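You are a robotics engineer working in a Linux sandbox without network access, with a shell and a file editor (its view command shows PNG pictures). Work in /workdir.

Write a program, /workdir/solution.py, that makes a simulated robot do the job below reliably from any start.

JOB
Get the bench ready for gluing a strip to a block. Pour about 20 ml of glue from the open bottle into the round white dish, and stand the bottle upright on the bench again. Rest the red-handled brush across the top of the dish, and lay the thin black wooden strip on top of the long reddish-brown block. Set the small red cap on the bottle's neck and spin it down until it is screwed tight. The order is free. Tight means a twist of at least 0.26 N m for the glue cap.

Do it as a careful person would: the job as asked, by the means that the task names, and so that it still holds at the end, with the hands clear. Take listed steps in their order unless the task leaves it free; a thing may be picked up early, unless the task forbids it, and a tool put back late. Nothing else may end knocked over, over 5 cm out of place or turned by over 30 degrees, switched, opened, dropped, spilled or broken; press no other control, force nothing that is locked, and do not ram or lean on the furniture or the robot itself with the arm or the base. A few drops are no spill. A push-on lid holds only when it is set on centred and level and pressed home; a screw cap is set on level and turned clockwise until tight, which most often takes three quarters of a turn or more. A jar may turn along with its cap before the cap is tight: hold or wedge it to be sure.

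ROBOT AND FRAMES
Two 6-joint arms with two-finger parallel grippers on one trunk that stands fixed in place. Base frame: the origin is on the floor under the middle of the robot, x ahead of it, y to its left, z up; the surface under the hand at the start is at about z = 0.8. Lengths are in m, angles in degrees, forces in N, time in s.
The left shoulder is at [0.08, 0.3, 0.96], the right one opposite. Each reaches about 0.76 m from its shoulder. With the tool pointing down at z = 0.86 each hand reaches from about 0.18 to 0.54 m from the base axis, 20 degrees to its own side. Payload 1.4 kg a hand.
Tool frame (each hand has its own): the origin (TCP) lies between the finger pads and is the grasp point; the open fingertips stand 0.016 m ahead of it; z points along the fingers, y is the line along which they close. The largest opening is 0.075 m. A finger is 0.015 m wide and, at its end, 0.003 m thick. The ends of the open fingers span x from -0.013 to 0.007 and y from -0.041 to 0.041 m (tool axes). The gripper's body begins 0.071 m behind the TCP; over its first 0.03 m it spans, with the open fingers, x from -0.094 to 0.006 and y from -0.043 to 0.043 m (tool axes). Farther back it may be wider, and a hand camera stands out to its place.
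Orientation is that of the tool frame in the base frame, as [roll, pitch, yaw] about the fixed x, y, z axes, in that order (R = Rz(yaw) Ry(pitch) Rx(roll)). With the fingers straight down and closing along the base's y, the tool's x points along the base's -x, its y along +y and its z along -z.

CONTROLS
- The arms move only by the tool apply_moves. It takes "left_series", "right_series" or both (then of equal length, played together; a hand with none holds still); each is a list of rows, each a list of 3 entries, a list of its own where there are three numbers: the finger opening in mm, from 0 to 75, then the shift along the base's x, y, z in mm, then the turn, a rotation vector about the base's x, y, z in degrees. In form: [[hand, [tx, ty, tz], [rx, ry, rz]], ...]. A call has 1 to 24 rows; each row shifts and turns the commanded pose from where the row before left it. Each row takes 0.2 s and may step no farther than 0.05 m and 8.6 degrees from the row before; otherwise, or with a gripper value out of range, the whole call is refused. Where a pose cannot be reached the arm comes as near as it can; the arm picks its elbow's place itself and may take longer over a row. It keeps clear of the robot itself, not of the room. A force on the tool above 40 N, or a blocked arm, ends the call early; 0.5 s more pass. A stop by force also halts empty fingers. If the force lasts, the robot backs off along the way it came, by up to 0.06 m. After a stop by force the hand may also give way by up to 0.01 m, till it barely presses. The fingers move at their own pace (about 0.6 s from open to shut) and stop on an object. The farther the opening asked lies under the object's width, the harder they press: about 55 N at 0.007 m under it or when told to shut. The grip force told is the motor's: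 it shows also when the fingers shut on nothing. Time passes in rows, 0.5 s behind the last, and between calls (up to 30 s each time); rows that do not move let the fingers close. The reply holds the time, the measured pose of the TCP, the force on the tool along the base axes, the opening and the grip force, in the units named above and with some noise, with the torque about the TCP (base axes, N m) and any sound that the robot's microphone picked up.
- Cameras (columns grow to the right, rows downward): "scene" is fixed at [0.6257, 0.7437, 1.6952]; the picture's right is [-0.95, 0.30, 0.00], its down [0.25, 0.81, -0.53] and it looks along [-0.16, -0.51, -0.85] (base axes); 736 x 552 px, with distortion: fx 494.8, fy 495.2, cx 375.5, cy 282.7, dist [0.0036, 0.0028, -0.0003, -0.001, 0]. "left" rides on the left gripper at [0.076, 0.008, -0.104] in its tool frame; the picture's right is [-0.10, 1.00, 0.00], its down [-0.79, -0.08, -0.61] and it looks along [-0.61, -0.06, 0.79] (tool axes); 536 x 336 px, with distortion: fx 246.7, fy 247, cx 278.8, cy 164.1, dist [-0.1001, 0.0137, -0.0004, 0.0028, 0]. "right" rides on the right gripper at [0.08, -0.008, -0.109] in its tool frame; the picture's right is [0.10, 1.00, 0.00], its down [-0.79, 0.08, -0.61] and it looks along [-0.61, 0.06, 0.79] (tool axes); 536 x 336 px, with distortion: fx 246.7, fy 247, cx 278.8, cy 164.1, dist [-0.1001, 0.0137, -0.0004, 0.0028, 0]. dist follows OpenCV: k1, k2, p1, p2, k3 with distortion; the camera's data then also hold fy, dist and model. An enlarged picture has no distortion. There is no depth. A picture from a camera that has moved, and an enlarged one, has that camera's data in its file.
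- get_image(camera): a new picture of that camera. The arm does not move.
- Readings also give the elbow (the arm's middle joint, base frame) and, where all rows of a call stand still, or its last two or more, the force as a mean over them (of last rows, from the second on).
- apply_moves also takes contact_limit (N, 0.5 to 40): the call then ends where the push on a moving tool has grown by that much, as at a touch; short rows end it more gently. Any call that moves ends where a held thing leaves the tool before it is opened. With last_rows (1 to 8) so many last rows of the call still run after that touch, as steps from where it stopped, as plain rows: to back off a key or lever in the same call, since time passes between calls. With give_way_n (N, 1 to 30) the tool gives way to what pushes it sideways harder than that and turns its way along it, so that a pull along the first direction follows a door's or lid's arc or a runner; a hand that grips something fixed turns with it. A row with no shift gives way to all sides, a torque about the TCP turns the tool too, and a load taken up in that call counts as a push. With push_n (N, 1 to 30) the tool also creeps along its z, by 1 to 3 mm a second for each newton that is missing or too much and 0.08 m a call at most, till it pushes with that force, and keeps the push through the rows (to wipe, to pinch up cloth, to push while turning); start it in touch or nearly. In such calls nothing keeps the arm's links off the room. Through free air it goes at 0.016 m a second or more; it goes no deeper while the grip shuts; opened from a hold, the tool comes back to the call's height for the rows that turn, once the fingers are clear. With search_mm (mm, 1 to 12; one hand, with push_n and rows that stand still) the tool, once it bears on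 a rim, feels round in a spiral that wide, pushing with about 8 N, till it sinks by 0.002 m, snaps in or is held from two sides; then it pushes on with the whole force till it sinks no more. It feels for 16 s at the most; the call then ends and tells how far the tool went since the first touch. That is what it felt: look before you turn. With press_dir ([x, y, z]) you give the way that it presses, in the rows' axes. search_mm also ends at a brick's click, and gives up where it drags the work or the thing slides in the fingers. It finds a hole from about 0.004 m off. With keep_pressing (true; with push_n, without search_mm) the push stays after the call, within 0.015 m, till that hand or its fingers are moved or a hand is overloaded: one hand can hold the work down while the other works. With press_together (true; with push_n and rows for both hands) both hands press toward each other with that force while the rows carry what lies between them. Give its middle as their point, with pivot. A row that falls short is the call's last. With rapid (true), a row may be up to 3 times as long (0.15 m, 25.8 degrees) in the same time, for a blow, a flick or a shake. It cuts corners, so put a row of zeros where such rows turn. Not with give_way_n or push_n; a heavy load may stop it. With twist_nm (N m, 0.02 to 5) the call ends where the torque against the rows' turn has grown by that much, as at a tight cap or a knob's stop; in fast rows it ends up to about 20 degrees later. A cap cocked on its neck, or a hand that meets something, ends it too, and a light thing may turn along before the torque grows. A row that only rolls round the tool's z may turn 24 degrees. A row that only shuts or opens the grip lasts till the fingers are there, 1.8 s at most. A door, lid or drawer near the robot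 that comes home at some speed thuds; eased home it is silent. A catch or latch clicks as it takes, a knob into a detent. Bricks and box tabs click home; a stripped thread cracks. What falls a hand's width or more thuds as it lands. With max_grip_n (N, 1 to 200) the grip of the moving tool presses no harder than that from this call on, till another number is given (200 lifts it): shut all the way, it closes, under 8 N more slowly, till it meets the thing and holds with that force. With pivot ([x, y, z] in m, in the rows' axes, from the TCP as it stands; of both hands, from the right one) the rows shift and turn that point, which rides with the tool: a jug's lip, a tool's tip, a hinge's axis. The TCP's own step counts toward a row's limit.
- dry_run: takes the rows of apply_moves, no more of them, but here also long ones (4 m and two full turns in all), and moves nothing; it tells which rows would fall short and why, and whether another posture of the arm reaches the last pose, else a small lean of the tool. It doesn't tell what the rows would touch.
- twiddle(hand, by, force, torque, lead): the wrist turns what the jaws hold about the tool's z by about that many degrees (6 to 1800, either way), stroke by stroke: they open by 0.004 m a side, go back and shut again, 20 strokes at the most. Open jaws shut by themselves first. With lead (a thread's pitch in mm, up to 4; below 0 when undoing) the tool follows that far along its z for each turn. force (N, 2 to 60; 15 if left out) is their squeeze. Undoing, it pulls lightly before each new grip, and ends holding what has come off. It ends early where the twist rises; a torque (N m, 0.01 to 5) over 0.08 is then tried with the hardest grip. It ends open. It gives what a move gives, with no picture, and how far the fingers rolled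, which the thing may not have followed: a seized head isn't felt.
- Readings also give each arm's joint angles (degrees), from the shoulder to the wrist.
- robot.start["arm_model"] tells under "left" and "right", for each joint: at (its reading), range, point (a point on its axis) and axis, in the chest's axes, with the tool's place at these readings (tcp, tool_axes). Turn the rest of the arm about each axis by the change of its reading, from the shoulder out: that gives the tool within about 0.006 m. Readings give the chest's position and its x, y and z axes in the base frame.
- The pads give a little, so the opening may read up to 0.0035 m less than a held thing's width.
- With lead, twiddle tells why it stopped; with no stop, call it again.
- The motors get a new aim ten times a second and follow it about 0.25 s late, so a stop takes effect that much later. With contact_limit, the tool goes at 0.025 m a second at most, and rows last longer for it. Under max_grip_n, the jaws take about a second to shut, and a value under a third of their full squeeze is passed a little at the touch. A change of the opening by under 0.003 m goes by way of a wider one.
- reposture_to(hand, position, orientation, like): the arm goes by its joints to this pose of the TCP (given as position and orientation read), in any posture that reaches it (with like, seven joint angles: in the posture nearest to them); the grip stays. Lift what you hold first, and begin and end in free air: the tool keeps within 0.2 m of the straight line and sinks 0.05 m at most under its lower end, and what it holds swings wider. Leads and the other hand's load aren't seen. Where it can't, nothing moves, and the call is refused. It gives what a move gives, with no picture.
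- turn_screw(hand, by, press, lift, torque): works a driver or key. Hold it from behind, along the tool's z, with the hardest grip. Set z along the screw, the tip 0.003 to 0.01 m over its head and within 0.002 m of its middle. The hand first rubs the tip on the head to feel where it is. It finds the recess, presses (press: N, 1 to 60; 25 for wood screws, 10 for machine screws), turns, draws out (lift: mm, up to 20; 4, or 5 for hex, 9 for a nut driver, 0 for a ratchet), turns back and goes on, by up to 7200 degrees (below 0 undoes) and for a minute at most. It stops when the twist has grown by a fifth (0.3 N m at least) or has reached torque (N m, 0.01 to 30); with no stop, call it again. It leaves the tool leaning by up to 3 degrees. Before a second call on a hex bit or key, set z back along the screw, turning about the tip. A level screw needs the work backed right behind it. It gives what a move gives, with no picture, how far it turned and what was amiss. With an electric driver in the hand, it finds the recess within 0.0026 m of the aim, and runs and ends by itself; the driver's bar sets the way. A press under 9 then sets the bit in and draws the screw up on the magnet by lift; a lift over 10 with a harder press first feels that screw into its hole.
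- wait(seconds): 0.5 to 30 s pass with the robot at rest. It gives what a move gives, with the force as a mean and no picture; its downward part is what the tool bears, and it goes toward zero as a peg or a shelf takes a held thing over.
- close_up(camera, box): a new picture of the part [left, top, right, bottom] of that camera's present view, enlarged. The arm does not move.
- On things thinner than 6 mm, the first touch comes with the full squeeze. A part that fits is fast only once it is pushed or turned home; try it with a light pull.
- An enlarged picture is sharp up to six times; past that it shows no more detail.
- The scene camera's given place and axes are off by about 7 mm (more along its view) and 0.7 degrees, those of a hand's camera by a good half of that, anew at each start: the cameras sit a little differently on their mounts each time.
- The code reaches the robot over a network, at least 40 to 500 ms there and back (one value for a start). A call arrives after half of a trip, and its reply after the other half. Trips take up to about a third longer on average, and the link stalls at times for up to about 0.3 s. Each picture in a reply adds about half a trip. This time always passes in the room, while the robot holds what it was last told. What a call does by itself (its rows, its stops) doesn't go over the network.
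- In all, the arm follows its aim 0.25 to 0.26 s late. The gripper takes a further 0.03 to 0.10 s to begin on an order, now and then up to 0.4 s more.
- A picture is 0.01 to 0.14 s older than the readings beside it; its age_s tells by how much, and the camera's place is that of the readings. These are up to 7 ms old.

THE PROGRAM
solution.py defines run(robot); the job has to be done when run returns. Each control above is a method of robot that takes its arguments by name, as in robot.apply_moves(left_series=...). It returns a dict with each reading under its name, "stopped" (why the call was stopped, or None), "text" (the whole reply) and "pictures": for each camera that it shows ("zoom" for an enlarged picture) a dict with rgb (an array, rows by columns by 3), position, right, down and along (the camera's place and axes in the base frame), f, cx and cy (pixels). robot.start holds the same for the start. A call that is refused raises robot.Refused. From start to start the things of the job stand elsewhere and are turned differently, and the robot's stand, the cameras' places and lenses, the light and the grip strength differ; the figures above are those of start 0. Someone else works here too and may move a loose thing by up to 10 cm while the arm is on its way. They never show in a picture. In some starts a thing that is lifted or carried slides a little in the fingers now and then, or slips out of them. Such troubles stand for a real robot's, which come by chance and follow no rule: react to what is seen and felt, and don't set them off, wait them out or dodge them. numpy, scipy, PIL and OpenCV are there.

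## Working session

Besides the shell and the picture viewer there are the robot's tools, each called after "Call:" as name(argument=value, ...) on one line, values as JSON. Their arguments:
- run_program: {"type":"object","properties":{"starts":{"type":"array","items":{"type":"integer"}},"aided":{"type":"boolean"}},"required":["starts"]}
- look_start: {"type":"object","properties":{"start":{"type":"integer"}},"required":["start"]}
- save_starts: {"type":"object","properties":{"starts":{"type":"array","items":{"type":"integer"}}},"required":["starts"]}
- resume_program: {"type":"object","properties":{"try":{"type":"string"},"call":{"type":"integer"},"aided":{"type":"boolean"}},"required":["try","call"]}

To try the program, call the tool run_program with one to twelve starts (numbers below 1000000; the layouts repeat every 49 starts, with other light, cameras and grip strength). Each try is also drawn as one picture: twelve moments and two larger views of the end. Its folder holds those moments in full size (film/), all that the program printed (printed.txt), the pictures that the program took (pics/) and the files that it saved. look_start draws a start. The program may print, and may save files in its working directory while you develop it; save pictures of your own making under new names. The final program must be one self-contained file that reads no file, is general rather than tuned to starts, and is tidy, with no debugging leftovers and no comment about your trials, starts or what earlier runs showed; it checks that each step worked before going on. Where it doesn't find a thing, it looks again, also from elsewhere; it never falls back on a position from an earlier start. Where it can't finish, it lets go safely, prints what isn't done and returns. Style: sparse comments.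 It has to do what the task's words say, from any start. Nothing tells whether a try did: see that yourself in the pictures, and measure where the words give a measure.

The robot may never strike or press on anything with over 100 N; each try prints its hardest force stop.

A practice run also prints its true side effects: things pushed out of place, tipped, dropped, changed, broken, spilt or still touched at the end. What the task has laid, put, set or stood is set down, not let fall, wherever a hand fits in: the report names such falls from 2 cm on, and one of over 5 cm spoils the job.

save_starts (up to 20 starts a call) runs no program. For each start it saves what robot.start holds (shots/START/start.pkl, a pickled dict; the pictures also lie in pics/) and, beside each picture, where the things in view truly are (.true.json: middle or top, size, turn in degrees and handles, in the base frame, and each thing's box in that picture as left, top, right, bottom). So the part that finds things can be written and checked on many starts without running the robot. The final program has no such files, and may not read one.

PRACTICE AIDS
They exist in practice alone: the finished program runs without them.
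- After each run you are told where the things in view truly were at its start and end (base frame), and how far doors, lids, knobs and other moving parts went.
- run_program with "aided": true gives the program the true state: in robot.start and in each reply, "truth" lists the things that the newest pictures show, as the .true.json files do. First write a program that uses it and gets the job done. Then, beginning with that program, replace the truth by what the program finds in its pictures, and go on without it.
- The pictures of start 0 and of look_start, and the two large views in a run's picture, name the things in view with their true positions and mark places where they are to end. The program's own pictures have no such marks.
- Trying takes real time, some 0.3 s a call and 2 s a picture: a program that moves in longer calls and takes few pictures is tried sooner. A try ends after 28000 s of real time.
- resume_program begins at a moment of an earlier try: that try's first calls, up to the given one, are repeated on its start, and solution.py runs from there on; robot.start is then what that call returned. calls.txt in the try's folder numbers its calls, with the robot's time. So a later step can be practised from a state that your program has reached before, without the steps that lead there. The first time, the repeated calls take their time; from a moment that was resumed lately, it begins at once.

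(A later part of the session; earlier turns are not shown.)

```bash
cd /workdir; cat src/f_eyes.py
```

```text
# ---------------------------------------------------------------- seeing

FINGER_ENDS = np.array([TIP * [1, side, 1] + [0, side * 0.0375, 0] for side in (-1, 1)])


class Eyes:
    """The cameras: their calibration, and keeping track of where the things are."""

    def __init__(self, rig):
        self.rig, self.map = rig, BenchMap()
        picture = rig.robot.start["pictures"]["scene"]
        self.overview = View(picture, camera_pose(picture))
        self.scene_error, self.calibrated = np.eye(4), False
        self.axes = {}

    def mask(self, view, own=None, alone=False):
        """Hide what the arms cover."""
        hidden = np.zeros(view.shape, np.uint8)
        pad = 0.004 if self.calibrated else 0.03
        for arm in [own] if alone else self.rig.arms.values():
            parts = gripper_parts(arm.width)
            if arm is own:
                tool = view.T @ inv(arm.mount)
                hidden |= grow(fill(view.shape, [view.project(carry(tool, part)) for part in parts]), 1.5 * view.f[0] / 250)
                continue
            parts = [part for part in (carry(arm.T, part) for part in parts) if view.depth(part).min() > 0.02]
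            hidden |= grow(fill(view.shape, [view.project(part) for part in parts]),
                           min(pad * view.scale(arm.T[:3, 3]), 0.03 * view.f[0]))
            for centre, radius in zip(*arm.spheres()):
                uv = view.project(centre)
                if radius and view.depth(centre) > 0.05 and abs(uv).max() < 3000:
                    cv2.circle(hidden, tuple(int(x) for x in uv), int((radius + pad) * view.scale(centre)), 1, -1)
        view.hidden = hidden > 0
        return view

    def scene(self, box=None):
        """A picture from the fixed camera, or an enlarged part of it."""
        if box is None:
            picture = self.rig.robot.get_image(camera="scene")["pictures"]["scene"]
        else:
            picture = self.rig.robot.close_up(camera="scene", box=[int(x) for x in box])["pictures"]["zoom"]
        return self.mask(View(picture, self.scene_error @ camera_pose(picture), self.overview.cork))

    def look(self, arm):
        """A picture from the hand; the cork in it tells where the hand really is."""
        picture = self.rig.robot.get_image(camera=arm.hand)["pictures"][arm.hand]
        view = self.mask(View(picture, arm.T @ arm.mount), arm)
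        self.axes[arm.hand] = camera_pose(picture)[:3, :3]
        if self.calibrated:
            clear = self.screened(view)
            if self.map.locate(clear, 8) or self.map.locate(clear, 24):
                drift = arm.drift @ inv(arm.T) @ clear.T @ inv(arm.mount)
                distance, angle = gap(drift, np.eye(4))
                if distance < 0.012 and angle < 3 * DEG:
                    arm.drift, view.T, view.located = drift, clear.T, True
                    arm.follow()
                    self.map.add(clear, 0.3)
        return view

    def steer_by(self, arm, thing, within):
        """Correct the hand's pose by a thing just ahead of it whose place is known; False if it is not seen that near."""
        view = self.mask(self.look(arm), arm, alone=True)
        T, edged = thing.refine([view], lambda x: shifted(thing.T, x), [within / 4] * 3, (0.6 * within, 0.004, 0.002, 0.001))
        seen = edged > 0.45 and gap(thing.T, T)[0] < within
        if seen:
            arm.drift = arm.drift @ inv(arm.T) @ shifted(arm.T, thing.place - T[:3, 3])
        return seen

    def zoom(self, arm, view, points):
        """An enlarged picture around some points from the hand that took the view."""
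        picture = self.rig.robot.close_up(camera=arm.hand, box=view.frame(points))["pictures"]["zoom"]
        T = arm.T @ arm.mount @ pose(self.axes[arm.hand].T @ camera_pose(picture)[:3, :3])
        return self.mask(View(picture, T, view.cork), arm)

    def around(self, thing, reach=130):
        """An enlarged picture of a thing's surroundings from the fixed camera."""
        return self.scene(self.overview.frame(thing.place + box([-reach, reach], [-reach, reach], [0, 60])))

    def tiles(self):
        """Enlarged pictures from the fixed camera that together cover the arms' workplace."""
        x, y = mesh(np.linspace(0.25, 0.78, 24), np.linspace(-0.52, 0.6, 48))
        uv = self.overview.project(np.c_[x, y, np.full(len(x), BENCH)])
        uv = uv[self.overview.inside(uv)]
        size = np.array(self.overview.shape[::-1])
        step = size / np.clip(1150 / self.overview.scale(np.array([0.5, 0, BENCH])), 2, 3.6)
        views = []
        while len(uv) > 15:
            corners = np.clip(uv[::3, None] - step * [[0, 0], [0, 1], [1, 0], [1, 1]], 0, size - step).reshape(-1, 2)
            covered = (abs(uv - (corners + step / 2)[:, None]) <= step / 2 + 0.1).all(-1)
            best = np.argmax(covered @ (1 + np.linalg.norm(uv - uv.mean(0), axis=1) ** 3))
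            views.append(self.scene(np.r_[corners[best], corners[best] + step]))
            uv = uv[~covered[best]]
        return views

    def calibrate(self, shots):
        """Fit the fixed camera's error, the arms' errors and the hand cameras' mounts to the cork seen."""
        arms, scene, start = list(self.rig.arms.values()), self.overview.T, self.rig.robot.start
        mounts, tips = [arm.mount for arm in arms], []
        for arm in arms:
            lens = View(start["pictures"][arm.hand], arm.mount)
            found = find_fingertips([view for owner, _, view, _ in shots if owner is arm], lens.project(FINGER_ENDS))
            tips.append(None if found is None else lens.rays(found)[:, :2])
        per_arm = np.r_[np.array([0.5, 0.35, 0.5, 2, 2, 2.5]) * DEG, 0.003, 0.003, 0.007, [0.5 * DEG] * 3, [0.002] * 3]
        spread = np.r_[0.007, 0.007, 0.014, [0.6 * DEG] * 3, per_arm, per_arm, [0.13 * DEG] * 6 * len(shots)]
        homes = [read_joints(start, arm.hand) for arm in arms]

        def errors_of(x, k):
            """Joint offsets, the shift that leaves the first reading nearly true, and the camera's mount."""
            own, hand = x[6 + 15 * k:][:15], arms[k].hand
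            return own[:6], own[12:] + (fk(hand, homes[k]) - fk(hand, homes[k] + own[:6]))[:3, 3], mounts[k] @ nudge(own[6:12])

        def cameras(x):
            known = [errors_of(x, k) for k in range(2)]
            for (arm, reading, _, _), play in zip(shots, x[36:].reshape(-1, 6)):
                offset, base, mount = known[arms.index(arm)]
                yield shifted(fk(arm.hand, reading + offset + play), base) @ mount

        def misfit(x):
            errors, fixed = [np.zeros(1)], scene @ nudge(x[:6])
            for T, (_, _, _, found) in zip(cameras(x), shots):
                if found:
                    rays, points = (a[::len(a) // 25 + 1] for a in found)
                    there = on_plane(fixed, (points - scene[:3, 3]) @ scene[:3, :3])
                    errors.append((on_plane(T, rays) - there)[:, :2].ravel() / 0.0003)
            for k, seen in enumerate(tips):
                if seen is not None:
                    local = carry(inv(errors_of(x, k)[2]), FINGER_ENDS)
                    errors.append((local[:, :2] / local[:, 2:] - seen).ravel() / 0.0015)
            return np.concatenate(errors)

        x = solve(misfit, spread)
        self.overview.T = scene @ nudge(x[:6])
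        self.scene_error, self.calibrated = self.overview.T @ inv(scene), True
        for T, (_, _, view, _) in zip(cameras(x), shots):
            view.T = T
        for k, arm in enumerate(arms):
            arm.offset, arm.base, arm.mount = errors_of(x, k)

    def survey(self):
        """Map the bench, learn the errors of the cameras and the arms, and find the things."""
        rig, arms = self.rig, list(self.rig.arms.values())
        lifts = {arm: arm.line(arm.T, shifted(arm.T, 0.1 * UP)) for arm in arms}
        rig.play({arm: np.vstack([lift, joint_path(lift[-1], mirrored(arm.hand, PARK))]) for arm, lift in lifts.items()})
        tiles = self.tiles()
        for view in tiles:
            self.map.add(view, 2.0)
        shots = []
        for q in SURVEY:
            rig.play({arm: joint_path(arm.q, mirrored(arm.hand, q)) for arm in arms}, rest=2)
            for arm in arms:
                view = self.look(arm)
                shots.append((arm, arm.reading, view, self.map.locate(view, 60)))
        self.calibrate(shots)
        self.map = BenchMap()
        for view in tiles:
            view.T = self.scene_error @ view.T
            self.map.add(view, 2.0)
        for pair in zip(shots[::2], shots[1::2]):
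            for arm, reading, _, _ in pair:
                arm.reading = reading
            for arm, _, view, _ in pair:
                self.mask(view, arm)
        views = sorted((view for _, _, view, _ in shots), key=lambda view: not view.located)
        for view in views:
            if not view.located:
                self.map.locate(view, 8)
            self.map.add(view, 0.45)
        self.outline_bench(tiles + views)
        for thing in rig.things.values():
            self.seek(thing, tiles + views)
        return tiles + views

    def outline_bench(self, views):
        """The corners of the stretch of cork that the views show."""
        x, y = np.arange(0.1, 1.05, 0.005), np.arange(-0.85, 0.95, 0.005)
        points = np.stack([*np.meshgrid(x, y, indexing="ij"), np.full((len(x), len(y)), BENCH)], -1)
        cork, seen = np.zeros(points.shape[:2]), np.zeros(points.shape[:2])
        for view in views:
            uv, away = view.project(points), unit(points - view.T[:3, 3])
            weight = view.shows(uv) * (away @ view.T[:3, 2] > 0.5) * away[..., 2] ** 2
            cork, seen = cork + weight * sample(view.colour("cork"), uv), seen + weight
        vote = np.where(seen > 0.05, np.where(cork > 0.5 * seen, 1.0, -1.0), 0)
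        spans = [np.s_[40:120], np.s_[110:250]]
        for axis in (0, 1, 0, 1):
            total = np.r_[0, np.cumsum(np.moveaxis(vote, axis, 0)[:, spans[1 - axis]].sum(1) - 0.5)]
            gain = np.triu(total[None] - total[:, None])
            spans[axis] = slice(*np.unravel_index(np.argmax(gain), gain.shape))
        self.rig.low = np.array([x[spans[0].start], y[spans[1].start]])
        self.rig.high = np.array([x[spans[0].stop - 1], y[spans[1].stop - 1]])

    def screened(self, view, thing=None):
        """The view without the things that could cover this one or be mistaken for it."""
        covers, larger = [np.zeros(view.shape, bool)], True
        for other in self.rig.things.values():
            larger &= other is not thing
            if other.known and other is not thing and (thing is None or other is not thing.support):
                if larger or other.place[2] > BENCH + 0.01:
                    covers.append(other.silhouette(view))
        return view.without(grow(np.any(covers, 0), 2))

    def ground(self, view, support=None):
        """Where the view shows what may lie around a thing: cork, its support, or the drop at the front."""
        height, width = view.shape
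        v, u = mesh(np.arange(0, height, 4) + 1.5, np.arange(0, width, 4) + 1.5)
        beyond = on_plane(view.T, view.rays(np.c_[u, v]))[:, 0] < self.rig.low[0] + 0.012
        beyond = cv2.resize(0.85 * beyond.reshape(-(-height // 4), -1).astype(np.float32), (width, height))
        return np.max([view.colour("cork"), beyond] + ([view.colour(support.parts[0][0])] if support else []), 0)

    def seek(self, thing, views, within=None):
        """Find a thing on its support or else on the bench, if need be within some way of its last place."""
        low, high = self.rig.low + (-0.004 if thing.name == "strip" else 0.015), self.rig.high - [0.025, 0]
        if within and thing.T is not None:
            low, high = np.maximum(low, thing.place[:2] - within), np.minimum(high, thing.place[:2] + within)
        support = thing.support
        if support:
            reach = support.size[0] / 2
            if self.search(thing, views, support.place[:2] - reach, support.place[:2] + reach):
                return True
        thing.support = None
        if self.search(thing, views, low, high):
            return True
        thing.support = support
        return False

    def search(self, thing, views, low, high):
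        """Find a thing between two corners, checked in all the views that show that place."""
        views = [self.screened(view, thing) for view in views]
        grounds = [self.ground(view, thing.support) for view in views]
        hits = [hit for view, ground in zip(views, grounds) if (hit := thing.find(view, low, high, thing.level, ground))]
        tried, best = [], (0.38 if thing.name == "felt" else 0.45, None)
        for T, merit in sorted(hits, key=lambda hit: -hit[1]):
            if len(tried) < 4 and all(gap(T, other)[0] > 0.008 for other in tried):
                tried.append(T)
                showing = [k for k, view in enumerate(views) if thing.score(view, T[None])[1][0] > 0.45]
                if len(showing) > 1:
                    T, edged = thing.fit_flat([views[k] for k in showing], T, (0.004, 0.002, 0.001))
                    fit = np.mean([thing.score(views[k], T[None], grounds[k])[0] for k in showing])
                    merit = edged * np.sqrt(fit) * len(showing) ** 0.15
                if merit > best[0] and (T[:2, 3] > low - 0.004).all() and (T[:2, 3] < high + 0.01).all():
                    best = merit, T
        if best[1] is not None:
            thing.T, thing.lost = best[1], False
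        return best[1] is not None

    def confirm(self, thing, views):
        """Refit a thing where it is thought to be: its pose and how outline, colours and cover agree, or None."""
        views = [self.screened(view, thing) for view in views if 0.03 < view.depth(thing.place) < view.f[0] / 400]
        views = [view for view in views if thing.score(view, thing.T[None])[1][0] > 0.4]
        if not views:
            return None
        T, edged = thing.fit_flat(views, thing.T, spread=0.005)
        return T, edged, *np.mean([(thing.score(view, T[None])[0][0], thing.bare(view, T)) for view in views], 0)

    def review(self, views, focus=None):
        """Check the things in sight and look for those that have left their place; True if the focus is seen."""
        seen, held = False, [arm.held for arm in self.rig.arms.values()]
        for thing in self.rig.things.values():
            if thing.T is None or thing in held:
                continue
            steep = [view for view in views if thing is focus or unit(view.T[:3, 3] - thing.place)[2] > 0.4]
            found = self.confirm(thing, steep)
            if found is None:
                continue
            T, edged, fit, bare = found
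            thing.lost = bare > (0.55 if thing.name in ("felt", "bottle") else 0.2) or edged + fit < 0.6
            if thing.lost:
                self.seek(thing, views + [self.around(thing)], 0.16)
            elif edged > 0.45 and thing is focus or edged > 0.6 and (gap(thing.T, T)[0] > 0.008 or focus and thing is focus.support):
                thing.T = T
            seen |= thing is focus and not thing.lost
        return seen

    def vantages(self, arm, point, distances, steepness):
        """Postures whose camera faces a point, and what each costs."""
        azimuth, down, roll, distance = mesh(np.arange(0, 360, 12) * DEG, np.array(steepness) * DEG, np.arange(-120, 121, 20) * DEG, distances)
        R = pointing(azimuth, np.pi / 2 - down)
        q = arm.posture(pose(R @ rz(roll + np.pi / 2) @ rx(-10 * DEG), point - distance[:, None] * R[:, :, 2]) @ inv(arm.mount))
        q = q[slack(q) > 5 * DEG]
        if not len(q):
            return q, np.zeros(0)
        floor, room = self.rig.clearance(arm, q, partner=mirrored(self.rig.other(arm).hand, PARK))
        cost = ramp(slack(q), 25 * DEG, 0) ** 2 + ramp(floor, 0.12, 0.02) ** 2 + ramp(room, 0.05, 0.01) ** 2 + 0.1 * abs(q - arm.q).max(1)
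        free = (floor > 0.04) & (room > 0.02)
        return q[free], cost[free]

    def hunt(self, thing):
        """Look for a missing thing from the fixed camera, then from above its last place, then from everywhere."""
        rig = self.rig
        if thing.known:
            return
        for arm in rig.arms.values():
            rig.park(arm)
        views = self.tiles()
        self.review(views)
        if thing.known or self.seek(thing, views, 0.25):
            return
        stops = [(arm, mirrored(arm.hand, q)) for arm in rig.arms.values() for q in SURVEY]
        for arm in rig.arms.values() if thing.T is not None else []:
            q, cost = self.vantages(arm, thing.place, [0.3], (50, 65, 80))
            stops = [(arm, q[k]) for k in np.argsort(cost)[:1]] + stops
        for arm, q in stops:
            rig.park(rig.other(arm))
            rig.travel(arm, q, rest=2)
            views = [self.look(arm)]
            self.review(views)
            if thing.known or self.seek(thing, views + [self.scene()]):
                return
        raise Trouble(f"the {thing.name} is not to be seen")

    def glue_in(self, dish, view):
        """Millilitres in the dish, from how far the glue reaches along its floor and up its far wall."""
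        view = self.screened(view, dish)
        T, edged = dish.fit_flat([view], dish.T, (0.005, 0.002, 0.001))
        along = np.arange(-25, 26, 0.2)
        radius, height = 29 + np.minimum(along, 0) + 0.04 * np.maximum(along - 8, -8), 7 + np.maximum(along, 0)
        away = T[:3, 3] - view.T[:3, 3]
        angle = np.arctan2(away[1], away[0]) + np.linspace(-75, 75, 51)[:, None] * DEG
        uv = view.project(T[:3, 3] + np.stack([radius * np.cos(angle), radius * np.sin(angle), height + 0 * angle], -1) / 1000)
        yellow = sample(view.tone[..., 1], uv)[view.shows(uv).all(1)]
        if edged < 0.5 or len(yellow) < 8:
            raise Trouble("the dish is not in sight")
        yellow -= np.median(yellow[:, along > 19])
        border = 0.53 * max(np.median(yellow[:, along < -3]), 0.16)
        reach = np.median(along[np.argmax(np.cumsum(yellow - border, 1), 1)])
        return np.interp(reach, [-25, -16, -10, -5, 2, 7.6, 25], [0, 0.4, 2.5, 5, 8.5, 13, 59])

    def in_hand(self, arm, view, guess):
        """Where the held thing appears in the tool's frame, and how well its outline was seen."""
        thing, T = arm.held, arm.T
        spread = np.array([0.004, 0.001, 0.004, 0.015, 0.15, 0.015, 0.004])
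        if thing.name == "cap":
            spread[:6] = 0.0003, 0.0003, 0.0003, 0.005, 0.015, 0.005

        def fit(start, reaches):
            fitted, edged = thing.refine([view], lambda x: T @ nudge(x[:6]) @ start @ pose(p=x[6] * UP), spread, reaches)
            return inv(T) @ fitted, edged

        best = fit(guess, (0.0015, 0.001))
        margin = best[1] + 0.12
        for slid in np.arange(0, min(thing.size[2] * 0.6, 0.035), 0.006) if best[1] < 0.8 else []:
            hold, edged = fit(guess @ pose(p=-slid * UP), (0.005, 0.003, 0.002, 0.001))
            if edged > max(margin, best[1]) and (inv(guess) @ hold)[2, 3] < 0.003:
                best = hold, edged
        return best
```

```bash
cd /workdir; cat src/h_job.py src/z_run.py
```

```text
# ---------------------------------------------------------------- the job

TILTS = np.array([50, 65, 78, 88, 100]) * DEG
WANTED, ENOUGH, AFTERFLOW = 20, 17, 3
STROKE = 60 * DEG
TIGHT = 0.42
TRIES = 6
WRENCH = pose(pointing(0, 65 * DEG), [0, 0, 0.014])


class Job:
    def __init__(self, rig, eyes):
        self.rig, self.eyes, self.hands = rig, eyes, Hands(rig, eyes)
        self.bottle, self.dish, self.block, self.brush, self.cap, self.strip, _ = rig.things.values()
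        self.poured, self.tight = 0.0, False

    def strip_goals(self):
        along, angle, pitch = mesh([0, -0.02, 0.02, -0.04, 0.04], np.arange(-90, 90, 9) * DEG, np.array([0, -10, 10]) * DEG)
        poses = self.block.T @ standing(along, 0, angle, self.block.size[2] + 0.044 * abs(pitch)) @ pose(ry(pitch))
        return poses, 6 * abs(along) + 1.5 * abs(angle) + 1.5 * (abs(angle) > 20 * DEG) + 8 * abs(pitch)

    def brush_goals(self):
        angle, along, pitch = mesh(np.arange(0, 360, 8) * DEG, [0, -0.008, 0.008], np.array([0, -11, 11]) * DEG)
        poses = self.dish.T @ standing(0 * angle, 0, angle, 0.033 + 0.035 * abs(pitch)) @ pose(ry(pitch))
        poses = poses @ standing(along, 0, 0, 0)
        return poses, ramp(self.hands.room(self.brush, poses, self.dish), 0.03, 0.008) + 40 * abs(along) + 8 * abs(pitch)

    def lay_strip(self):
        self.hands.lay(self.strip, self.block, self.strip_goals)

    def rest_brush(self):
        self.hands.lay(self.brush, self.dish, self.brush_goals)

    def tipped(self, azimuth, roll, tilt):
        """The bottle tilted toward an azimuth, with its lip over the middle of the dish."""
        R = rz(azimuth) @ ry(tilt)
        lip = self.dish.place + np.multiply.outer(0.074 + 0.06 * np.maximum(85 * DEG - tilt, 0), UP)
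        return pose(R @ rz(roll), lip - R @ [0.011, 0, 0.114])

    def pourings(self, arm, hold):
        """The ways an arm can tip the bottle: azimuths and rolls, postures and costs, the best first."""
        ways = np.stack(mesh(np.arange(0, 360, 8) * DEG, np.arange(0, 360, 8) * DEG), 1)
        q = arm.posture(self.tipped(ways[:, :1], ways[:, 1:], TILTS) @ inv(hold))
        smooth = (slack(q).min(1) > 3 * DEG) & (abs(np.diff(q, axis=1)).max((1, 2)) < 35 * DEG)
        ways, q = ways[smooth], q[smooth]
        if not len(q):
            return ways, q, np.zeros(0)
        floor, room = (a.reshape(len(q), -1).min(1) for a in self.rig.clearance(
            arm, q.reshape(-1, 6), 0.053, (self.bottle, hold), partner=mirrored(self.rig.other(arm).hand, PARK)))
        cost = ramp(slack(q).min(1), 16 * DEG, 2 * DEG) ** 2 + ramp(room, 0.02, 0.004) ** 2 + ramp(floor, 0.025, 0.007) ** 2
        if arm.held:
            cost += 2 * ramp(abs(q[:, 0, 5] - arm.q[5]), 80 * DEG, 130 * DEG)
        order = [k for k in np.argsort(cost) if floor[k] > 0.008 and room[k] > 0.005]
        return ways[order], q[order], cost[order]

    def in_sight(self, arm, hold, postures, lenses):
        """For each lens, the share of the dish's far wall that the pouring arm never covers."""
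        centres, radii = arm.spheres(postures, 0.053)
        centres = np.concatenate([centres, carry(arm.tool(postures) @ hold, box([0], [0], [20, 45, 70, 100]))], 1).reshape(-1, 3)
        radii = np.tile(np.r_[radii, 0.027, 0.027, 0.027, 0.014], len(postures)) + 0.008
        away = self.dish.place - lenses
        angle = np.arctan2(away[:, 1], away[:, 0])[:, None] + np.linspace(-1.2, 1.2, 5)
        wall = self.dish.place + np.stack([0.03 * np.cos(angle), 0.03 * np.sin(angle), 0.02 + 0 * angle], -1)
        rays, offsets = unit(lenses[:, None] - wall), centres - wall[:, :, None]
        along = np.maximum(np.einsum("lwi,lwci->lwc", rays, offsets), 0)
        return ((offsets ** 2).sum(-1) - along ** 2 > radii ** 2).all(-1).mean(1)

    def plan_pour(self, arm, hold):
        """The cost, the way to tip the bottle, the wrist's roll, and the posture in which the other hand watches."""
        watcher, best = self.rig.other(arm), (np.inf, None, 0, None)
        stands, strain = self.eyes.vantages(watcher, self.dish.place + 0.02 * UP, (0.24, 0.3, 0.38), (42, 52, 62))
        stands, strain = stands[np.argsort(strain)[:240]], np.sort(strain)[:240]
        lenses = (watcher.tool(stands) @ watcher.mount)[:, :3, 3]
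        strain += 2 * np.linalg.norm(lenses - self.dish.place, axis=1) + 2 * abs(unit(lenses - self.dish.place)[:, 2] - 0.77)
        for way, q, cost in list(zip(*self.pourings(arm, hold)))[:50]:
            if cost + strain.min(initial=np.inf) < best[0] - 0.1:
                room = np.min([self.rig.clearance(watcher, stands, partner=posture)[1] for posture in q[::2]], 0)
                costs = cost + strain + np.where(room > 0.02, ramp(room, 0.05, 0.02), np.inf)
                costs += 4 * (1 - self.in_sight(arm, hold, q[2:], lenses))
                best = min(best, (costs.min(), way, q[0, 5], stands[np.argmin(costs)]), key=lambda option: option[0])
        return best

    def aim_bottle(self):
        """Bring the tilted bottle over the dish and the other hand's camera to bear on it; returns the arm and the way."""
        rig, eyes, hands, dish = self.rig, self.eyes, self.hands, self.dish
        eyes.hunt(dish)
        finish = np.full((2, len(grips(self.bottle))), np.inf)
        finish[:, 0], _, rolls, _ = zip(*(self.plan_pour(arm, inv(grips(self.bottle)[0])) for arm in hands.arms))
        arm = hands.fetch(self.bottle, finish, rolls)
        watcher = rig.other(arm)
        for _ in range(3):
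            hands.check_grip(arm)
            planned = dish.T
            cost, way, _, stand = self.plan_pour(arm, arm.hold)
            if cost == np.inf:
                raise Trouble("no way to pour with the dish in sight")
            rig.travel(arm, self.tipped(*way, TILTS[0]) @ inv(arm.hold), 0.45, rest=2)
            hands.check_grip(arm)
            rig.travel(watcher, stand, rest=2)
            if eyes.review([eyes.look(watcher)], dish) and gap(planned, dish.T)[0] < 0.012:
                return arm, way
            rig.park(watcher)
            if dish.lost:
                break
        raise Trouble("the dish is not under the bottle")

    def tip(self, arm, way, tilt, speed=0.4):
        path = arm.posture(self.tipped(*way, np.linspace(lean(self.bottle.T), tilt, 12)) @ inv(arm.hold))
        self.rig.play({arm: path}, speed, rest=1)

    def pour(self):
        """Tip the bottle by small steps while the glue is seen to rise, then stand it where it can be capped."""
        rig, eyes, hands = self.rig, self.eyes, self.hands
        arm, way = self.aim_bottle()
        watcher = rig.other(arm)
        view = eyes.look(watcher)

        def measure():
            self.poured = eyes.glue_in(self.dish, eyes.zoom(watcher, view, carry(self.dish.T, lathe((40, 0), (40, 35)))))
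            return self.poured

        try:
            tilt = 76 * DEG
            for _ in range(4):
                if measure() > ENOUGH:
                    break
                self.tip(arm, way, 66 * DEG)
                hands.check_grip(arm)
                gain = 0
                while self.poured + 0.4 * gain < WANTED - AFTERFLOW and tilt < 115 * DEG:
                    step = np.clip((WANTED - 2 - self.poured - gain) / 9, 0.3 * (gain < 1), 2.2 if self.poured < 0.2 else 1.2)
                    tilt, before = tilt + step * DEG, self.poured
                    self.tip(arm, way, tilt)
                    gain = max(measure() - before, 0)
                self.tip(arm, way, 68 * DEG, 0.8)
                rig.call("wait", seconds=1.5)
                tilt -= 0.5 * DEG
        finally:
            self.tip(arm, way, TILTS[0], 0.7)
        rig.park(watcher)
        stations = self.stations()
        hands.put(arm, lambda: stations)

    def setting_costs(self, bottles):
        """For each bottle, arm and grip, what it costs to set the cap on its neck."""
        tools = bottles[:, None, None] @ turns(self.bottle)[:, None] @ shifted(grips(self.cap), 0.11 * UP)
        costs = np.stack([self.hands.risk(arm, tools, self.cap, self.bottle).min(1) for arm in self.hands.arms], 1)
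        tilts = np.array(HANDLING["cap"][3])
        return costs + np.where(tilts < 0, np.inf, (abs(tilts - 20) / 35) ** 2)

    def tightening_costs(self, bottles):
        """For each bottle, holding arm and side to hold it from, what it costs to screw the cap down."""
        bottles, costs = bottles[:, None] @ turns(self.bottle, 10), []
        for holder in self.hands.arms:
            holding = self.hands.risk(holder, bottles @ grips(self.bottle)[0], self.bottle, self.cap, alone=True)
            turning = self.hands.risk(self.rig.other(holder), bottles @ shifted(WRENCH, self.bottle.seat * UP),
                                      self.cap, self.bottle, alone=True)
            costs.append(holding + np.max([np.roll(turning, k, 1) for k in range(-3, 4)], 0))
        return np.stack(costs, 1)

    def stations(self):
        """Places to stand the bottle for capping, with their costs."""
        spots = self.hands.spots(self.bottle)
        costs = self.tightening_costs(spots).min((1, 2))
        spots, costs = spots[costs < np.inf], costs[costs < np.inf]
        if not len(spots):
            raise Trouble("no place where both hands reach the bottle")
        costs += 0.5 * ramp(self.hands.room(self.bottle, spots), 0.06, 0.02) + 0.5 * ramp(self.dish.distance(spots[:, :3, 3]), 0.11, 0.05)
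        return spots, costs + self.setting_costs(spots).min((1, 2)) + np.linalg.norm(spots[:, :3, 3] - self.bottle.place, axis=1)

    def station_bottle(self):
        """See that the bottle stands where it can be capped."""
        for _ in range(3):
            self.eyes.hunt(self.bottle)
            here = self.tightening_costs(self.bottle.T[None]).min()
            if self.cap.support is None:
                here += self.setting_costs(self.bottle.T[None]).min()
            if here < 1.2:
                return
            stations = self.stations()
            if here < stations[1].min() + 0.3:
                return
            if self.cap.support:
                self.cap.T = None
            self.hands.lay(self.bottle, None, lambda: stations)
            if self.cap.support:
                self.cap.T = shifted(self.bottle.T, self.bottle.seat * UP)
        raise Trouble("the bottle does not stay where both hands reach it")

    def set_cap(self):
        rig, hands, bottle, cap = self.rig, self.hands, self.bottle, self.cap
        self.station_bottle()
        arm = hands.fetch(cap, self.setting_costs(bottle.T[None])[0])
        R = hands.bring(arm, lambda: (shifted(bottle.T, bottle.size * UP)[None], np.zeros(1)), bottle)[:3, :3]

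        def at(height):
            return pose(R, bottle.place + bottle.size * UP + aside + height * UP) @ inv(arm.hold)

        for k in range(18):
            radius, angle = 0.0007 * (k % 6) ** 0.5, 2.4 * (k - 1)
            aside = rz(heading(arm.T)) @ [0.0004 + radius * np.cos(angle), 0.7 * radius * np.sin(angle), 0]
            rig.slide(arm, at(0.01), 0.2, rest=2)
            before = bottle.place
            hands.examine(arm, bottle)
            if bottle.lost or np.linalg.norm(bottle.place - before) > 0.01:
                raise Trouble("the bottle is not under the cap")
            rig.slide(arm, at(0.005), 0.12, rest=1)
            rig.settle(arm, at(0.0015), 0.0006, 6)
            for height in np.arange(-0.002, -0.025, -0.0035):
                rig.slide(arm, at(height), 0.12, rest=1, touching=True)
                if arm.T[2, 3] > at(height + 0.004)[2, 3]:
                    break
            if arm.T[2, 3] < at(-0.012)[2, 3]:
                cap.support = bottle
                return hands.release(arm)
        raise Trouble("the cap does not go onto the neck")

    def hold_and_grip(self):
        rig, hands, bottle, cap = self.rig, self.hands, self.bottle, self.cap
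        self.station_bottle()
        costs = self.tightening_costs(bottle.T[None])[0]
        k, turned = np.unravel_index(np.argmin(costs), costs.shape)
        holder, side = hands.arms[k], turns(bottle, 10)[turned]
        turner = rig.other(holder)
        rig.park(turner)
        if not hands.grasp(holder, bottle, side @ grips(bottle)[0]):
            raise Trouble("the bottle has moved")
        cap.T = shifted(bottle.T, bottle.seat * UP) @ side
        start = cap.T @ pose(rz(STROKE / 2)) @ WRENCH
        rig.fingers(turner, 0.05)
        rig.travel(turner, drawn_back(start, 0.055), rest=2)
        for back in (0.03, 0):
            if not self.eyes.steer_by(turner, cap, 0.018):
                cap.lost = True
                raise Trouble("the cap is not on the bottle")
            rig.slide(turner, drawn_back(start, back), 0.3, rest=2)
        return holder, turner

    def tighten(self):
        """Hold the bottle with one hand and turn the cap with the other, stroke by stroke."""
        rig, cap = self.rig, self.cap
        holder, turner = self.hold_and_grip()

        def swing(start, end, press):
            return turner.posture(shifted(cap.T, -press * UP) @ pose(rz(np.linspace(start, end, 16))) @ WRENCH)

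        idle, twist = None, 0
        for _ in range(12):
            rig.settle(turner, cap.T @ pose(rz(STROKE / 2)) @ WRENCH, 0.001, 2)
            rig.fingers(turner, 0, max_grip_n=40)
            if abs(turner.width - cap.size[0]) > 0.005:
                raise Trouble("the fingers did not close on the cap")
            angle = STROKE / 2
            while angle > -STROKE / 2 and twist < TIGHT:
                start, angle = angle, angle - (4 if twist > 0.1 else 15.1) * DEG
                rig.play({turner: swing(start, angle, 0.003)}, 0.4, rest=2, touching=True)
                felt = (turner.moment[2] - holder.moment[2]) / 2
                idle = np.clip(felt, -0.1, 0.15) if idle is None else idle
                twist = felt - idle
            rig.fingers(turner, 0.05)
            self.tight = twist >= TIGHT
            if self.tight:
                break
            rig.play({turner: swing(angle, STROKE / 2, 0)}, 0.8, rest=2)
            self.eyes.steer_by(turner, cap, 0.008)
        rig.slide(turner, self.hands.clear_of(turner, turner.T, -turner.T[:3, 2], 0.06), 0.4)
        self.hands.release(holder)
        if not self.tight:
            raise Trouble("the cap turns without getting tight")

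    def rests_on(self, thing, support, *within):
        """Whether a thing was last seen on its support, their middles that near along the longer one's axes."""
        if not (thing.known and support.known and thing.support is support):
            return False
        longer, shorter = sorted((thing, support), key=lambda one: -one.size[0])
        return (abs(carry(inv(longer.T), shorter.place)[0, :2]) < within).all()

    def undone(self):
        """The steps still to do, in their order."""
        capped = self.rests_on(self.cap, self.bottle, 0.008, 0.008)
        self.tight &= capped or not (self.cap.known and self.bottle.known)
        steps = [("the strip is not on the block", self.lay_strip, self.rests_on(self.strip, self.block, 0.06, 0.015)),
                 ("the glue is not poured", self.pour, self.poured > ENOUGH - 0.5),
                 ("the cap is not on the bottle", self.set_cap, capped),
                 ("the cap is not tight", self.tighten, self.tight),
                 ("the brush is not across the dish", self.rest_brush, self.rests_on(self.brush, self.dish, 0.022, 0.016))]
        return [(lack, step) for lack, step, done in steps if not done]

    def clear_hands(self):
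        """Let go of everything and park, the hands that carry nothing first; False if one stays full."""
        for arm in sorted(self.hands.arms, key=lambda arm: bool(arm.held)):
            for _ in range(3):
                try:
                    self.hands.let_go(arm)
                    break
                except (Trouble, self.rig.robot.Refused) as trouble:
                    print(f"while clearing the {arm.hand} hand: {trouble}")
        return not any(arm.held for arm in self.hands.arms)

    def find_all(self):
        """Look again for the job's things that have gone missing."""
        for thing in (self.bottle, self.dish, self.block, self.brush, self.cap, self.strip):
            if thing.T is not None:
                try:
                    self.eyes.hunt(thing)
                except (Trouble, self.rig.robot.Refused) as trouble:
                    print(trouble)
                    thing.T = thing.support = None

    def work(self):
        """Do the steps until a last look finds nothing left that can be done; returns what is lacking."""
        tries, looked = {}, False
        while True:
            self.find_all()
            steps = [step for _, step in self.undone()]
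            if self.set_cap in steps:
                steps = [step for step in steps if step != self.tighten]
            if self.cap.support or self.brush.support:
                steps = [step for step in steps if step != self.pour]
            steps = [step for step in steps if tries.get(step, 0) < TRIES]
            if not steps and looked:
                return [lack for lack, _ in self.undone()]
            looked = not steps
            if looked:
                self.clear_hands()
                self.eyes.review(self.eyes.tiles())
                continue
            self.hands.whim = 0.4 * tries.get(steps[0], 0)
            tries[steps[0]] = tries.get(steps[0], 0) + 1
            try:
                steps[0]()
            except (Trouble, self.rig.robot.Refused) as trouble:
                print(f"{steps[0].__name__}: {trouble}")
                if not self.clear_hands():
                    return [lack for lack, _ in self.undone()] + ["a hand is not empty"]
def run(robot):
    rig = Rig(robot)
    eyes = Eyes(rig)
    eyes.survey()
    for lack in Job(rig, eyes).work():
        print("NOT DONE:", lack)
```

```bash
cd /workdir; cat src/g_hands.py
```

```text
# ---------------------------------------------------------------- handling

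# Width where it is held, opening on the way there, squeeze, and the tool's tilts.
HANDLING = {
    "bottle": (0.053, 0.075, 40, (-55, -35, -10, 15, 35, 50, 62)),
    "cap": (0.029, 0.055, 30, (0, -30, -15, 15, 30, 42, 50)),
    "brush": (0.024, 0.05, 40, (0, -30, -15, 15, 30, 42, 50)),
    "strip": (0.02, 0.044, 30, (0, -30, -15, 15, 30, 42, 50)),
}
RELAY = 0.7


def grips(thing):
    """Poses of the tool in the thing's frame, one for each tilt."""
    tilt = np.array(HANDLING[thing.name][3]) * DEG
    R = pointing(0, tilt)
    if thing.name == "bottle":
        x, z = 0.002 * np.sign(tilt), np.interp(tilt / DEG, [-55, -35, 35, 62], [0.06, 0.062, 0.062, 0.064])
    elif thing.name == "cap":
        x, z = -0.003 * np.sin(tilt), np.where(tilt == 0, 0.023, 0.02)
    else:
        lowest = (R @ np.array([[0.007, -0.008], [0, 0], [0.016, 0.016]]))[:, 2].min(1)
        x, z = -0.012 * np.sin(tilt), (0.001 if thing.name == "strip" else 0.002) - lowest
    tools = pose(R, np.c_[x, 0 * x, z])
    if thing.name == "brush":
        tools = standing(np.array([0.006, 0.006]), 0, np.array([0, np.pi]), 0)[:, None] @ tools
    return tools.reshape(-1, 4, 4)


def turns(thing, step=15):
    """Turns about the upright axis that leave a thing the same."""
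    return pose(rz(np.arange(0, 2 * np.pi - 0.01, thing.symmetry or step * DEG)))


def drawn_back(T, distance):
    return T @ pose(p=(0, 0, -distance))


class Hands:
    """Taking things up and setting them down, by way of other places on the bench where the reach demands it."""

    def __init__(self, rig, eyes):
        self.rig, self.eyes, self.arms = rig, eyes, list(rig.arms.values())
        self.whim = 0.0

    def risk(self, arm, tools, thing, support=None, alone=False, opening=None):
        """A cost for each tool pose at which the thing is taken or left; infinite where that cannot be."""
        shape, tools = tools.shape[:-2], tools.reshape(-1, 4, 4)
        partner = False if alone else mirrored(self.rig.other(arm).hand, PARK)
        q, back, up = (arm.posture(T) for T in (tools, drawn_back(tools, 0.035), shifted(tools, 0.02 * UP)))
        spare = np.min([slack(q), slack(back) + 2 * DEG, slack(up) + 2 * DEG], 0)
        cost, reachable = np.full(len(q), np.inf), np.nonzero(spare > 2 * DEG)[0]
        for k in np.array_split(reachable, len(reachable) // 300 + 1) if len(reachable) else []:
            floor, room = np.min([self.rig.clearance(arm, postures[k], opening or HANDLING[thing.name][1], (None, None),
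                                                     (thing, support), partner) for postures in (q, back)], 0)
            strain = ramp(spare[k], 16 * DEG, 2 * DEG) ** 2 + 1.5 * ramp(room, 0.025, 0.003) ** 2
            cost[k] = np.where((floor > 0.003) & (room > 0.003), strain + 0.1 * (1 + tools[k, 2, 2]), np.inf)
        return (cost + self.whim * self.rig.random.random(len(cost))).reshape(shape)

    def room(self, thing, poses, support=None):
        """How far the thing would be from the other things at each pose."""
        skin = carry(poses, thing.skin[::len(thing.skin) // 60 + 1])
        return np.min([other.distance(skin.reshape(-1, 3)).reshape(len(poses), -1).min(1)
                       for other in self.rig.things.values() if other.T is not None and other not in (thing, support)], 0)

    def spots(self, thing):
        """Free places on the bench within both arms' workplace."""
        low, high, step = self.rig.low + 0.045, self.rig.high - 0.07, 0.035 if thing.round else 0.05
        poses = standing(*mesh(np.arange(max(low[0], 0.27), min(high[0], 0.62), step), np.arange(max(low[1], -0.32), 0.37, step),
                               [0] if thing.round else np.arange(0, thing.symmetry - 0.01, 30 * DEG)))
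        poses = np.concatenate([poses, standing(*thing.place[:2], heading(thing.T))[None]])
        on_bench = carry(poses, thing.skin)[..., 0].min(1) > self.rig.low[0] + 0.005
        return poses[on_bench & (self.room(thing, poses) > 0.025)]

    def plan(self, thing, finish, rolls=None):
        """The best first grip, given what it costs to finish with each arm and tilt, and the wrists' rolls for that.

        Returns the arm, the grip, and the places with their costs at which to leave the thing for
        another grip (None if this grip can finish). The arm is None if no grip reaches the thing.
        """
        def tables(poses, step):
            tools = poses[:, None, None] @ turns(thing, step)[:, None] @ grips(thing)
            costs = np.array([self.risk(arm, tools, thing) for arm in self.arms])
            last = costs + finish[:, None, None]
            for k, roll in enumerate(rolls or []):
                last[k] += 2 * ramp(abs(self.arms[k].posture(tools)[..., 5] - roll), 70 * DEG, 130 * DEG)
            return costs, last

        def choice(costs):
            a, _, k, t = np.unravel_index(np.argmin(costs), costs.shape)
            return self.arms[a], turns(thing, 5)[k] @ grips(thing)[t]

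        here, direct = tables(thing.T[None], 5)
        if direct.min() < RELAY + 0.1 + finish.min():
            return *choice(direct), None
        spots = self.spots(thing)
        spots = spots[np.linalg.norm(spots[:, :3, 3] - thing.place, axis=1) > (0.03 if thing.round else 0)]
        way = 0.3 * np.linalg.norm(spots[:, :3, 3] - thing.place, axis=1)
        costs, last = tables(spots, 15)
        costs, lying = costs.min(2) + way[:, None], last.min((0, 2, 3))
        onward = (costs + lying[:, None]).min(1) + RELAY
        lying = np.minimum(lying, (costs + onward[:, None]).min((0, 2)))
        onward = (costs + lying[:, None]).min(1) + RELAY
        indirect = here + onward[:, None, None]
        if min(direct.min(), indirect.min()) == np.inf:
            if onward.min() < np.inf and not thing.round:
                return None, None, None
            raise Trouble(f"no way to take the {thing.name} where it is needed")
        if direct.min() <= indirect.min():
            return *choice(direct), None
        return *choice(indirect), (spots, lying + way)

    def fetch(self, thing, finish, rolls=None):
        """Take the thing up in a grip that can finish, after shifting it if need be; returns the arm."""
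        for _ in range(8):
            self.eyes.hunt(thing)
            arm, grip, relay = self.plan(thing, finish, rolls)
            if arm is None:
                self.rake(thing)
                continue
            self.rig.park(self.rig.other(arm))
            if self.grasp(arm, thing, grip):
                self.lift(arm)
                if relay is None:
                    return arm
                self.put(arm, lambda: relay)
        raise Trouble(f"the {thing.name} could not be brought within reach")

    def rake(self, thing):
        """Slide a flat thing that no grip reaches to a better place with the shut fingers."""
        rig, planned, options = self.rig, thing.T, []
        along, push = mesh(np.array([-0.38, -0.2, 0, 0.2, 0.38]) * thing.size[0], [-0.08, -0.05, -0.03, 0.03, 0.05, 0.08])
        gyration = thing.size[0] ** 2 / 12
        moved = np.linspace(0.25, 1, 4)[:, None] * push * gyration / (gyration + along ** 2)
        passed = thing.T @ standing(0, moved, moved * along / gyration, 0)
        free = (self.room(thing, passed.reshape(-1, 4, 4)).reshape(4, -1) > 0.006).all(0)
        free &= (passed[-1, :, :2, 3] > rig.low + 0.04).all(1)
        tools = passed[-1, :, None, None] @ turns(thing)[:, None] @ grips(thing)
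        after = np.min([self.risk(arm, tools, thing).min((1, 2)) for arm in self.arms], 0)
        azimuth, tilt, roll = mesh(np.arange(0, 360, 15) * DEG, np.array([0, 25, 40, 48, 55]) * DEG, np.arange(-60, 61, 30) * DEG)
        R = pointing(azimuth, tilt) @ rz(roll)
        tips = R @ box([-7, 7], [-4, 4], [16]).T
        shut = pose(R, 0.002 * UP - tips[np.arange(len(R)), :, np.argmin(tips[:, 2], 1)])
        behind = -np.sign(push) * (thing.size[1] / 2 + thing.size[2] + 0.004)
        starts, ends = (shifted(shut, carry(thing.T, np.c_[along, y, 0 * y])[:, None])
                        for y in (behind, push - np.sign(push) * thing.size[1] / 2))
        for arm in self.arms:
            distance = np.linalg.norm(passed[-1, :, :3, 3] - arm_base(arm.hand), axis=1)
            costs = self.risk(arm, starts, None, opening=0.002) + self.risk(arm, ends, thing, opening=0.002) + 0.2 * abs(roll)
            costs += np.where(free, np.minimum(after, 30 * distance) + 3 * abs(push), np.inf)[:, None]
            k = np.unravel_index(np.argmin(costs), costs.shape)
            options.append((costs[k], arm, starts[k], ends[k], passed[-1, k[0]]))
        cost, arm, start, end, result = min(options, key=lambda option: option[0])
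        if cost == np.inf:
            raise Trouble(f"the {thing.name} is out of reach")
        rig.park(rig.other(arm))
        rig.fingers(arm, 0.002)
        rig.travel(arm, self.clear_of(arm, start, UP, 0.04), rest=2)
        if self.eyes.review([self.eyes.look(arm)], thing) and gap(planned, thing.T)[0] < 0.01:
            rig.slide(arm, start, 0.25, rest=1)
            rig.settle(arm, start, tries=2)
            rig.slide(arm, end, 0.2, touching=True)
            thing.T, thing.lost = result, True
            rig.slide(arm, self.clear_of(arm, arm.T, UP, 0.07), 0.4, rest=2)
            self.eyes.seek(thing, [self.eyes.look(arm), self.eyes.around(thing)], 0.12)

    def clear_of(self, arm, T, way, distance):
        """A reachable pose about that far from T and roughly that way, with the same axes."""
        inward = unit((arm_base(arm.hand) - T[:3, 3]) * [1, 1, 0])
        ways = unit(np.array([way, way + 0.4 * inward, way + UP, way + inward, way - 0.4 * inward, way + 2 * inward]))
        poses = shifted(T, (np.array([1, 0.75, 0.5, 0.3])[:, None, None] * distance * ways).reshape(-1, 3))
        q = arm.posture(poses)
        room = self.rig.clearance(arm, q)[1]
        good = (slack(q) > 2 * DEG) & (room > min(0.012, room.max() - 0.001))
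        return poses[np.argmax(good)]

    def grasp(self, arm, thing, grip):
        """Close the fingers on the thing; False if it turns out to be elsewhere."""
        rig, eyes, planned = self.rig, self.eyes, thing.T
        width, opening, squeeze, _ = HANDLING[thing.name]
        rig.fingers(arm, opening)
        T = thing.T @ grip
        rig.travel(arm, self.clear_of(arm, T, unit(UP - T[:3, 2]), 0.1), rest=2)
        for back in (0.06 if thing.name == "bottle" else 0.035, 0.02, 0):
            if not eyes.review([eyes.look(arm)], thing):
                thing.lost = True
            moved, turned = gap(planned, thing.T)
            if thing.lost or moved > 0.012 or turned > 8 * DEG:
                rig.slide(arm, self.clear_of(arm, arm.T, -arm.T[:3, 2], 0.04))
                return False
            T = drawn_back(thing.T @ grip, back)
            if back > 0.03:
                rig.travel(arm, self.clear_of(arm, thing.T @ grip, -T[:3, 2], back), 0.6, rest=2)
            else:
                rig.slide(arm, T, 0.35, rest=2 if back else 1)
        rig.settle(arm, T, 0.0012, 3)
        rig.fingers(arm, 0, max_grip_n=squeeze)
        if not width - 0.006 < arm.width < width + 0.003:
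            thing.lost = True
            self.release(arm, opening)
            raise Trouble(f"the fingers did not close on the {thing.name}")
        view = eyes.look(arm)
        thing.T = shifted(thing.T, arm.T[:3, 1] * [1, 1, 0] * -carry(inv(arm.T) @ thing.T, grip[:3, 3])[0, 1])
        eyes.review([view], thing)
        arm.held, arm.hold, thing.support = thing, inv(arm.T) @ thing.T, None
        arm.first_hold = arm.hold
        arm.hold_bias = inv(arm.hold) @ eyes.in_hand(arm, view, arm.hold)[0]
        return True

    def examine(self, arm, focus=None):
        """Check the grip and the things around; True if the focus is in sight."""
        view = self.eyes.look(arm)
        if arm.width < HANDLING[arm.held.name][0] - 0.007:
            raise Trouble(f"the {arm.held.name} has slipped out")
        seen, edged = self.eyes.in_hand(arm, view, arm.hold @ arm.hold_bias)
        if edged > 0.45:
            arm.hold = seen @ inv(arm.hold_bias)
            arm.follow()
        return self.eyes.review([view], focus)

    def check_grip(self, arm):
        self.examine(arm)
        if gap(arm.hold, arm.first_hold)[0] > 0.012:
            raise Trouble(f"the {arm.held.name} has slid in the fingers")

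    def lift(self, arm):
        T = self.clear_of(arm, arm.T, UP, 0.03)
        self.rig.slide(arm, T, 0.25, rest=1)
        self.rig.settle(arm, T, 0.005, 2)
        self.check_grip(arm)

    def landing(self, arm, poses, costs, support):
        """The best of some poses for the held thing; on the bench it may lean a little if it must."""
        thing = arm.held
        poses, costs = poses[np.argsort(costs)[:400]], np.sort(costs)[:400]
        costs = costs + np.where(self.room(thing, poses, support) > 0.008, 0, np.inf)
        for give in (0,) if support else (0, 4, -4, 8, -8):
            tools = poses[:, None] @ turns(thing, 10) @ inv(arm.hold) @ pose(ry(give * DEG))
            swing = abs(arm.posture(tools) - arm.q).max(-1)
            total = costs[:, None] + self.risk(arm, tools, thing, support) + 0.1 * swing
            total += 2 * ramp(swing, 100 * DEG, 140 * DEG) * (thing.name == "bottle")
            if total.min() < np.inf:
                return tools[np.unravel_index(np.argmin(total), total.shape)] @ arm.hold
        raise Trouble(f"no place within reach for the {thing.name}")

    def bring(self, arm, goals, support=None):
        """Carry the held thing to just above the best of goals(), which gives poses and their costs; returns that."""
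        rig, thing = self.rig, arm.held
        for _ in range(4):
            goal = self.landing(arm, *goals(), support)
            before = support and support.T
            rig.travel(arm, self.clear_of(arm, goal @ inv(arm.hold), UP, 0.025), 0.45 if thing.name == "bottle" else 0.7, rest=2)
            if not self.examine(arm, support) and support:
                self.eyes.review([self.eyes.around(support)], support)
            if support and support.lost:
                raise Trouble(f"the {support.name} is gone")
            if support:
                if gap(before, support.T)[0] > 0.015 or gap(before, support.T)[1] > 10 * DEG:
                    continue
                goal = support.T @ inv(before) @ goal
            if self.room(thing, goal[None], support)[0] > 0.004 and slack(arm.posture(goal @ inv(arm.hold))) > 0:
                return goal
        raise Trouble(f"the {thing.name} could not be set down")

    def put(self, arm, goals, support=None):
        """Set the held thing down and let go."""
        self.lower(arm, self.bring(arm, goals, support) @ inv(arm.hold))
        arm.held.support = support
        self.release(arm)

    def lower(self, arm, T):
        """Come down to a pose, and on until the load rests."""
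        above = shifted(T, 0.006 * UP)
        self.rig.slide(arm, above, 0.25, rest=1)
        self.rig.settle(arm, above, 0.002, 2)
        for depth in (0.003, 0.006, 0.01, 0.014):
            height = arm.T[2, 3]
            self.rig.slide(arm, shifted(T, -depth * UP), 0.12, rest=1, touching=True)
            if arm.T[2, 3] > T[2, 3] - depth + 0.0025 or height - arm.T[2, 3] < 0.0008:
                break

    def release(self, arm, opening=None):
        """Open the fingers and draw back."""
        thing, T = arm.held, arm.T
        if thing:
            opening = HANDLING[thing.name][1]
            self.rig.slide(arm, shifted(T, (0.001 if thing.support else -0.002) * UP), 0.3, touching=True)
            thing.T = standing(*thing.place[:2], heading(thing.T), thing.level)
        arm.held = None
        self.rig.fingers(arm, opening)
        self.rig.slide(arm, self.clear_of(arm, T, -T[:3, 2], 0.06 if opening > 0.07 else 0.045), 0.35, rest=2)
        self.eyes.review([self.eyes.look(arm)], thing)

    def lay(self, thing, support, goals):
        """Move a thing onto a support, to one of goals()."""
        if support:
            self.eyes.hunt(support)
        poses, costs = goals()
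        costs = costs + np.where(self.room(thing, poses, support) > 0.008, 0, np.inf)
        tools = poses[:, None, None] @ turns(thing)[:, None] @ grips(thing)
        finish = np.array([(self.risk(arm, tools, thing, support).min(1) + costs[:, None]).min(0) for arm in self.arms])
        self.put(self.fetch(thing, finish), goals, support)

    def let_go(self, arm):
        """Set down whatever the hand still holds, and take it out of the way."""
        thing = arm.held
        if thing and arm.width < HANDLING[thing.name][0] - 0.007:
            arm.held, thing.lost = None, True
            thing.T = standing(*thing.place[:2], heading(thing.T))
            self.eyes.seek(thing, [self.eyes.look(arm), self.eyes.around(thing)], 0.16)
        if arm.held and thing.place[2] > BENCH + 0.004:
            spots = self.spots(thing)
            self.put(arm, lambda: (spots, 3 * np.linalg.norm(spots[:, :3, 3] - thing.place, axis=1)))
        elif arm.held:
            self.release(arm)
        elif arm.opening == 0:
            self.release(arm, 0.05 if arm.width > 0.004 else 0.002)
        self.rig.park(arm)
```

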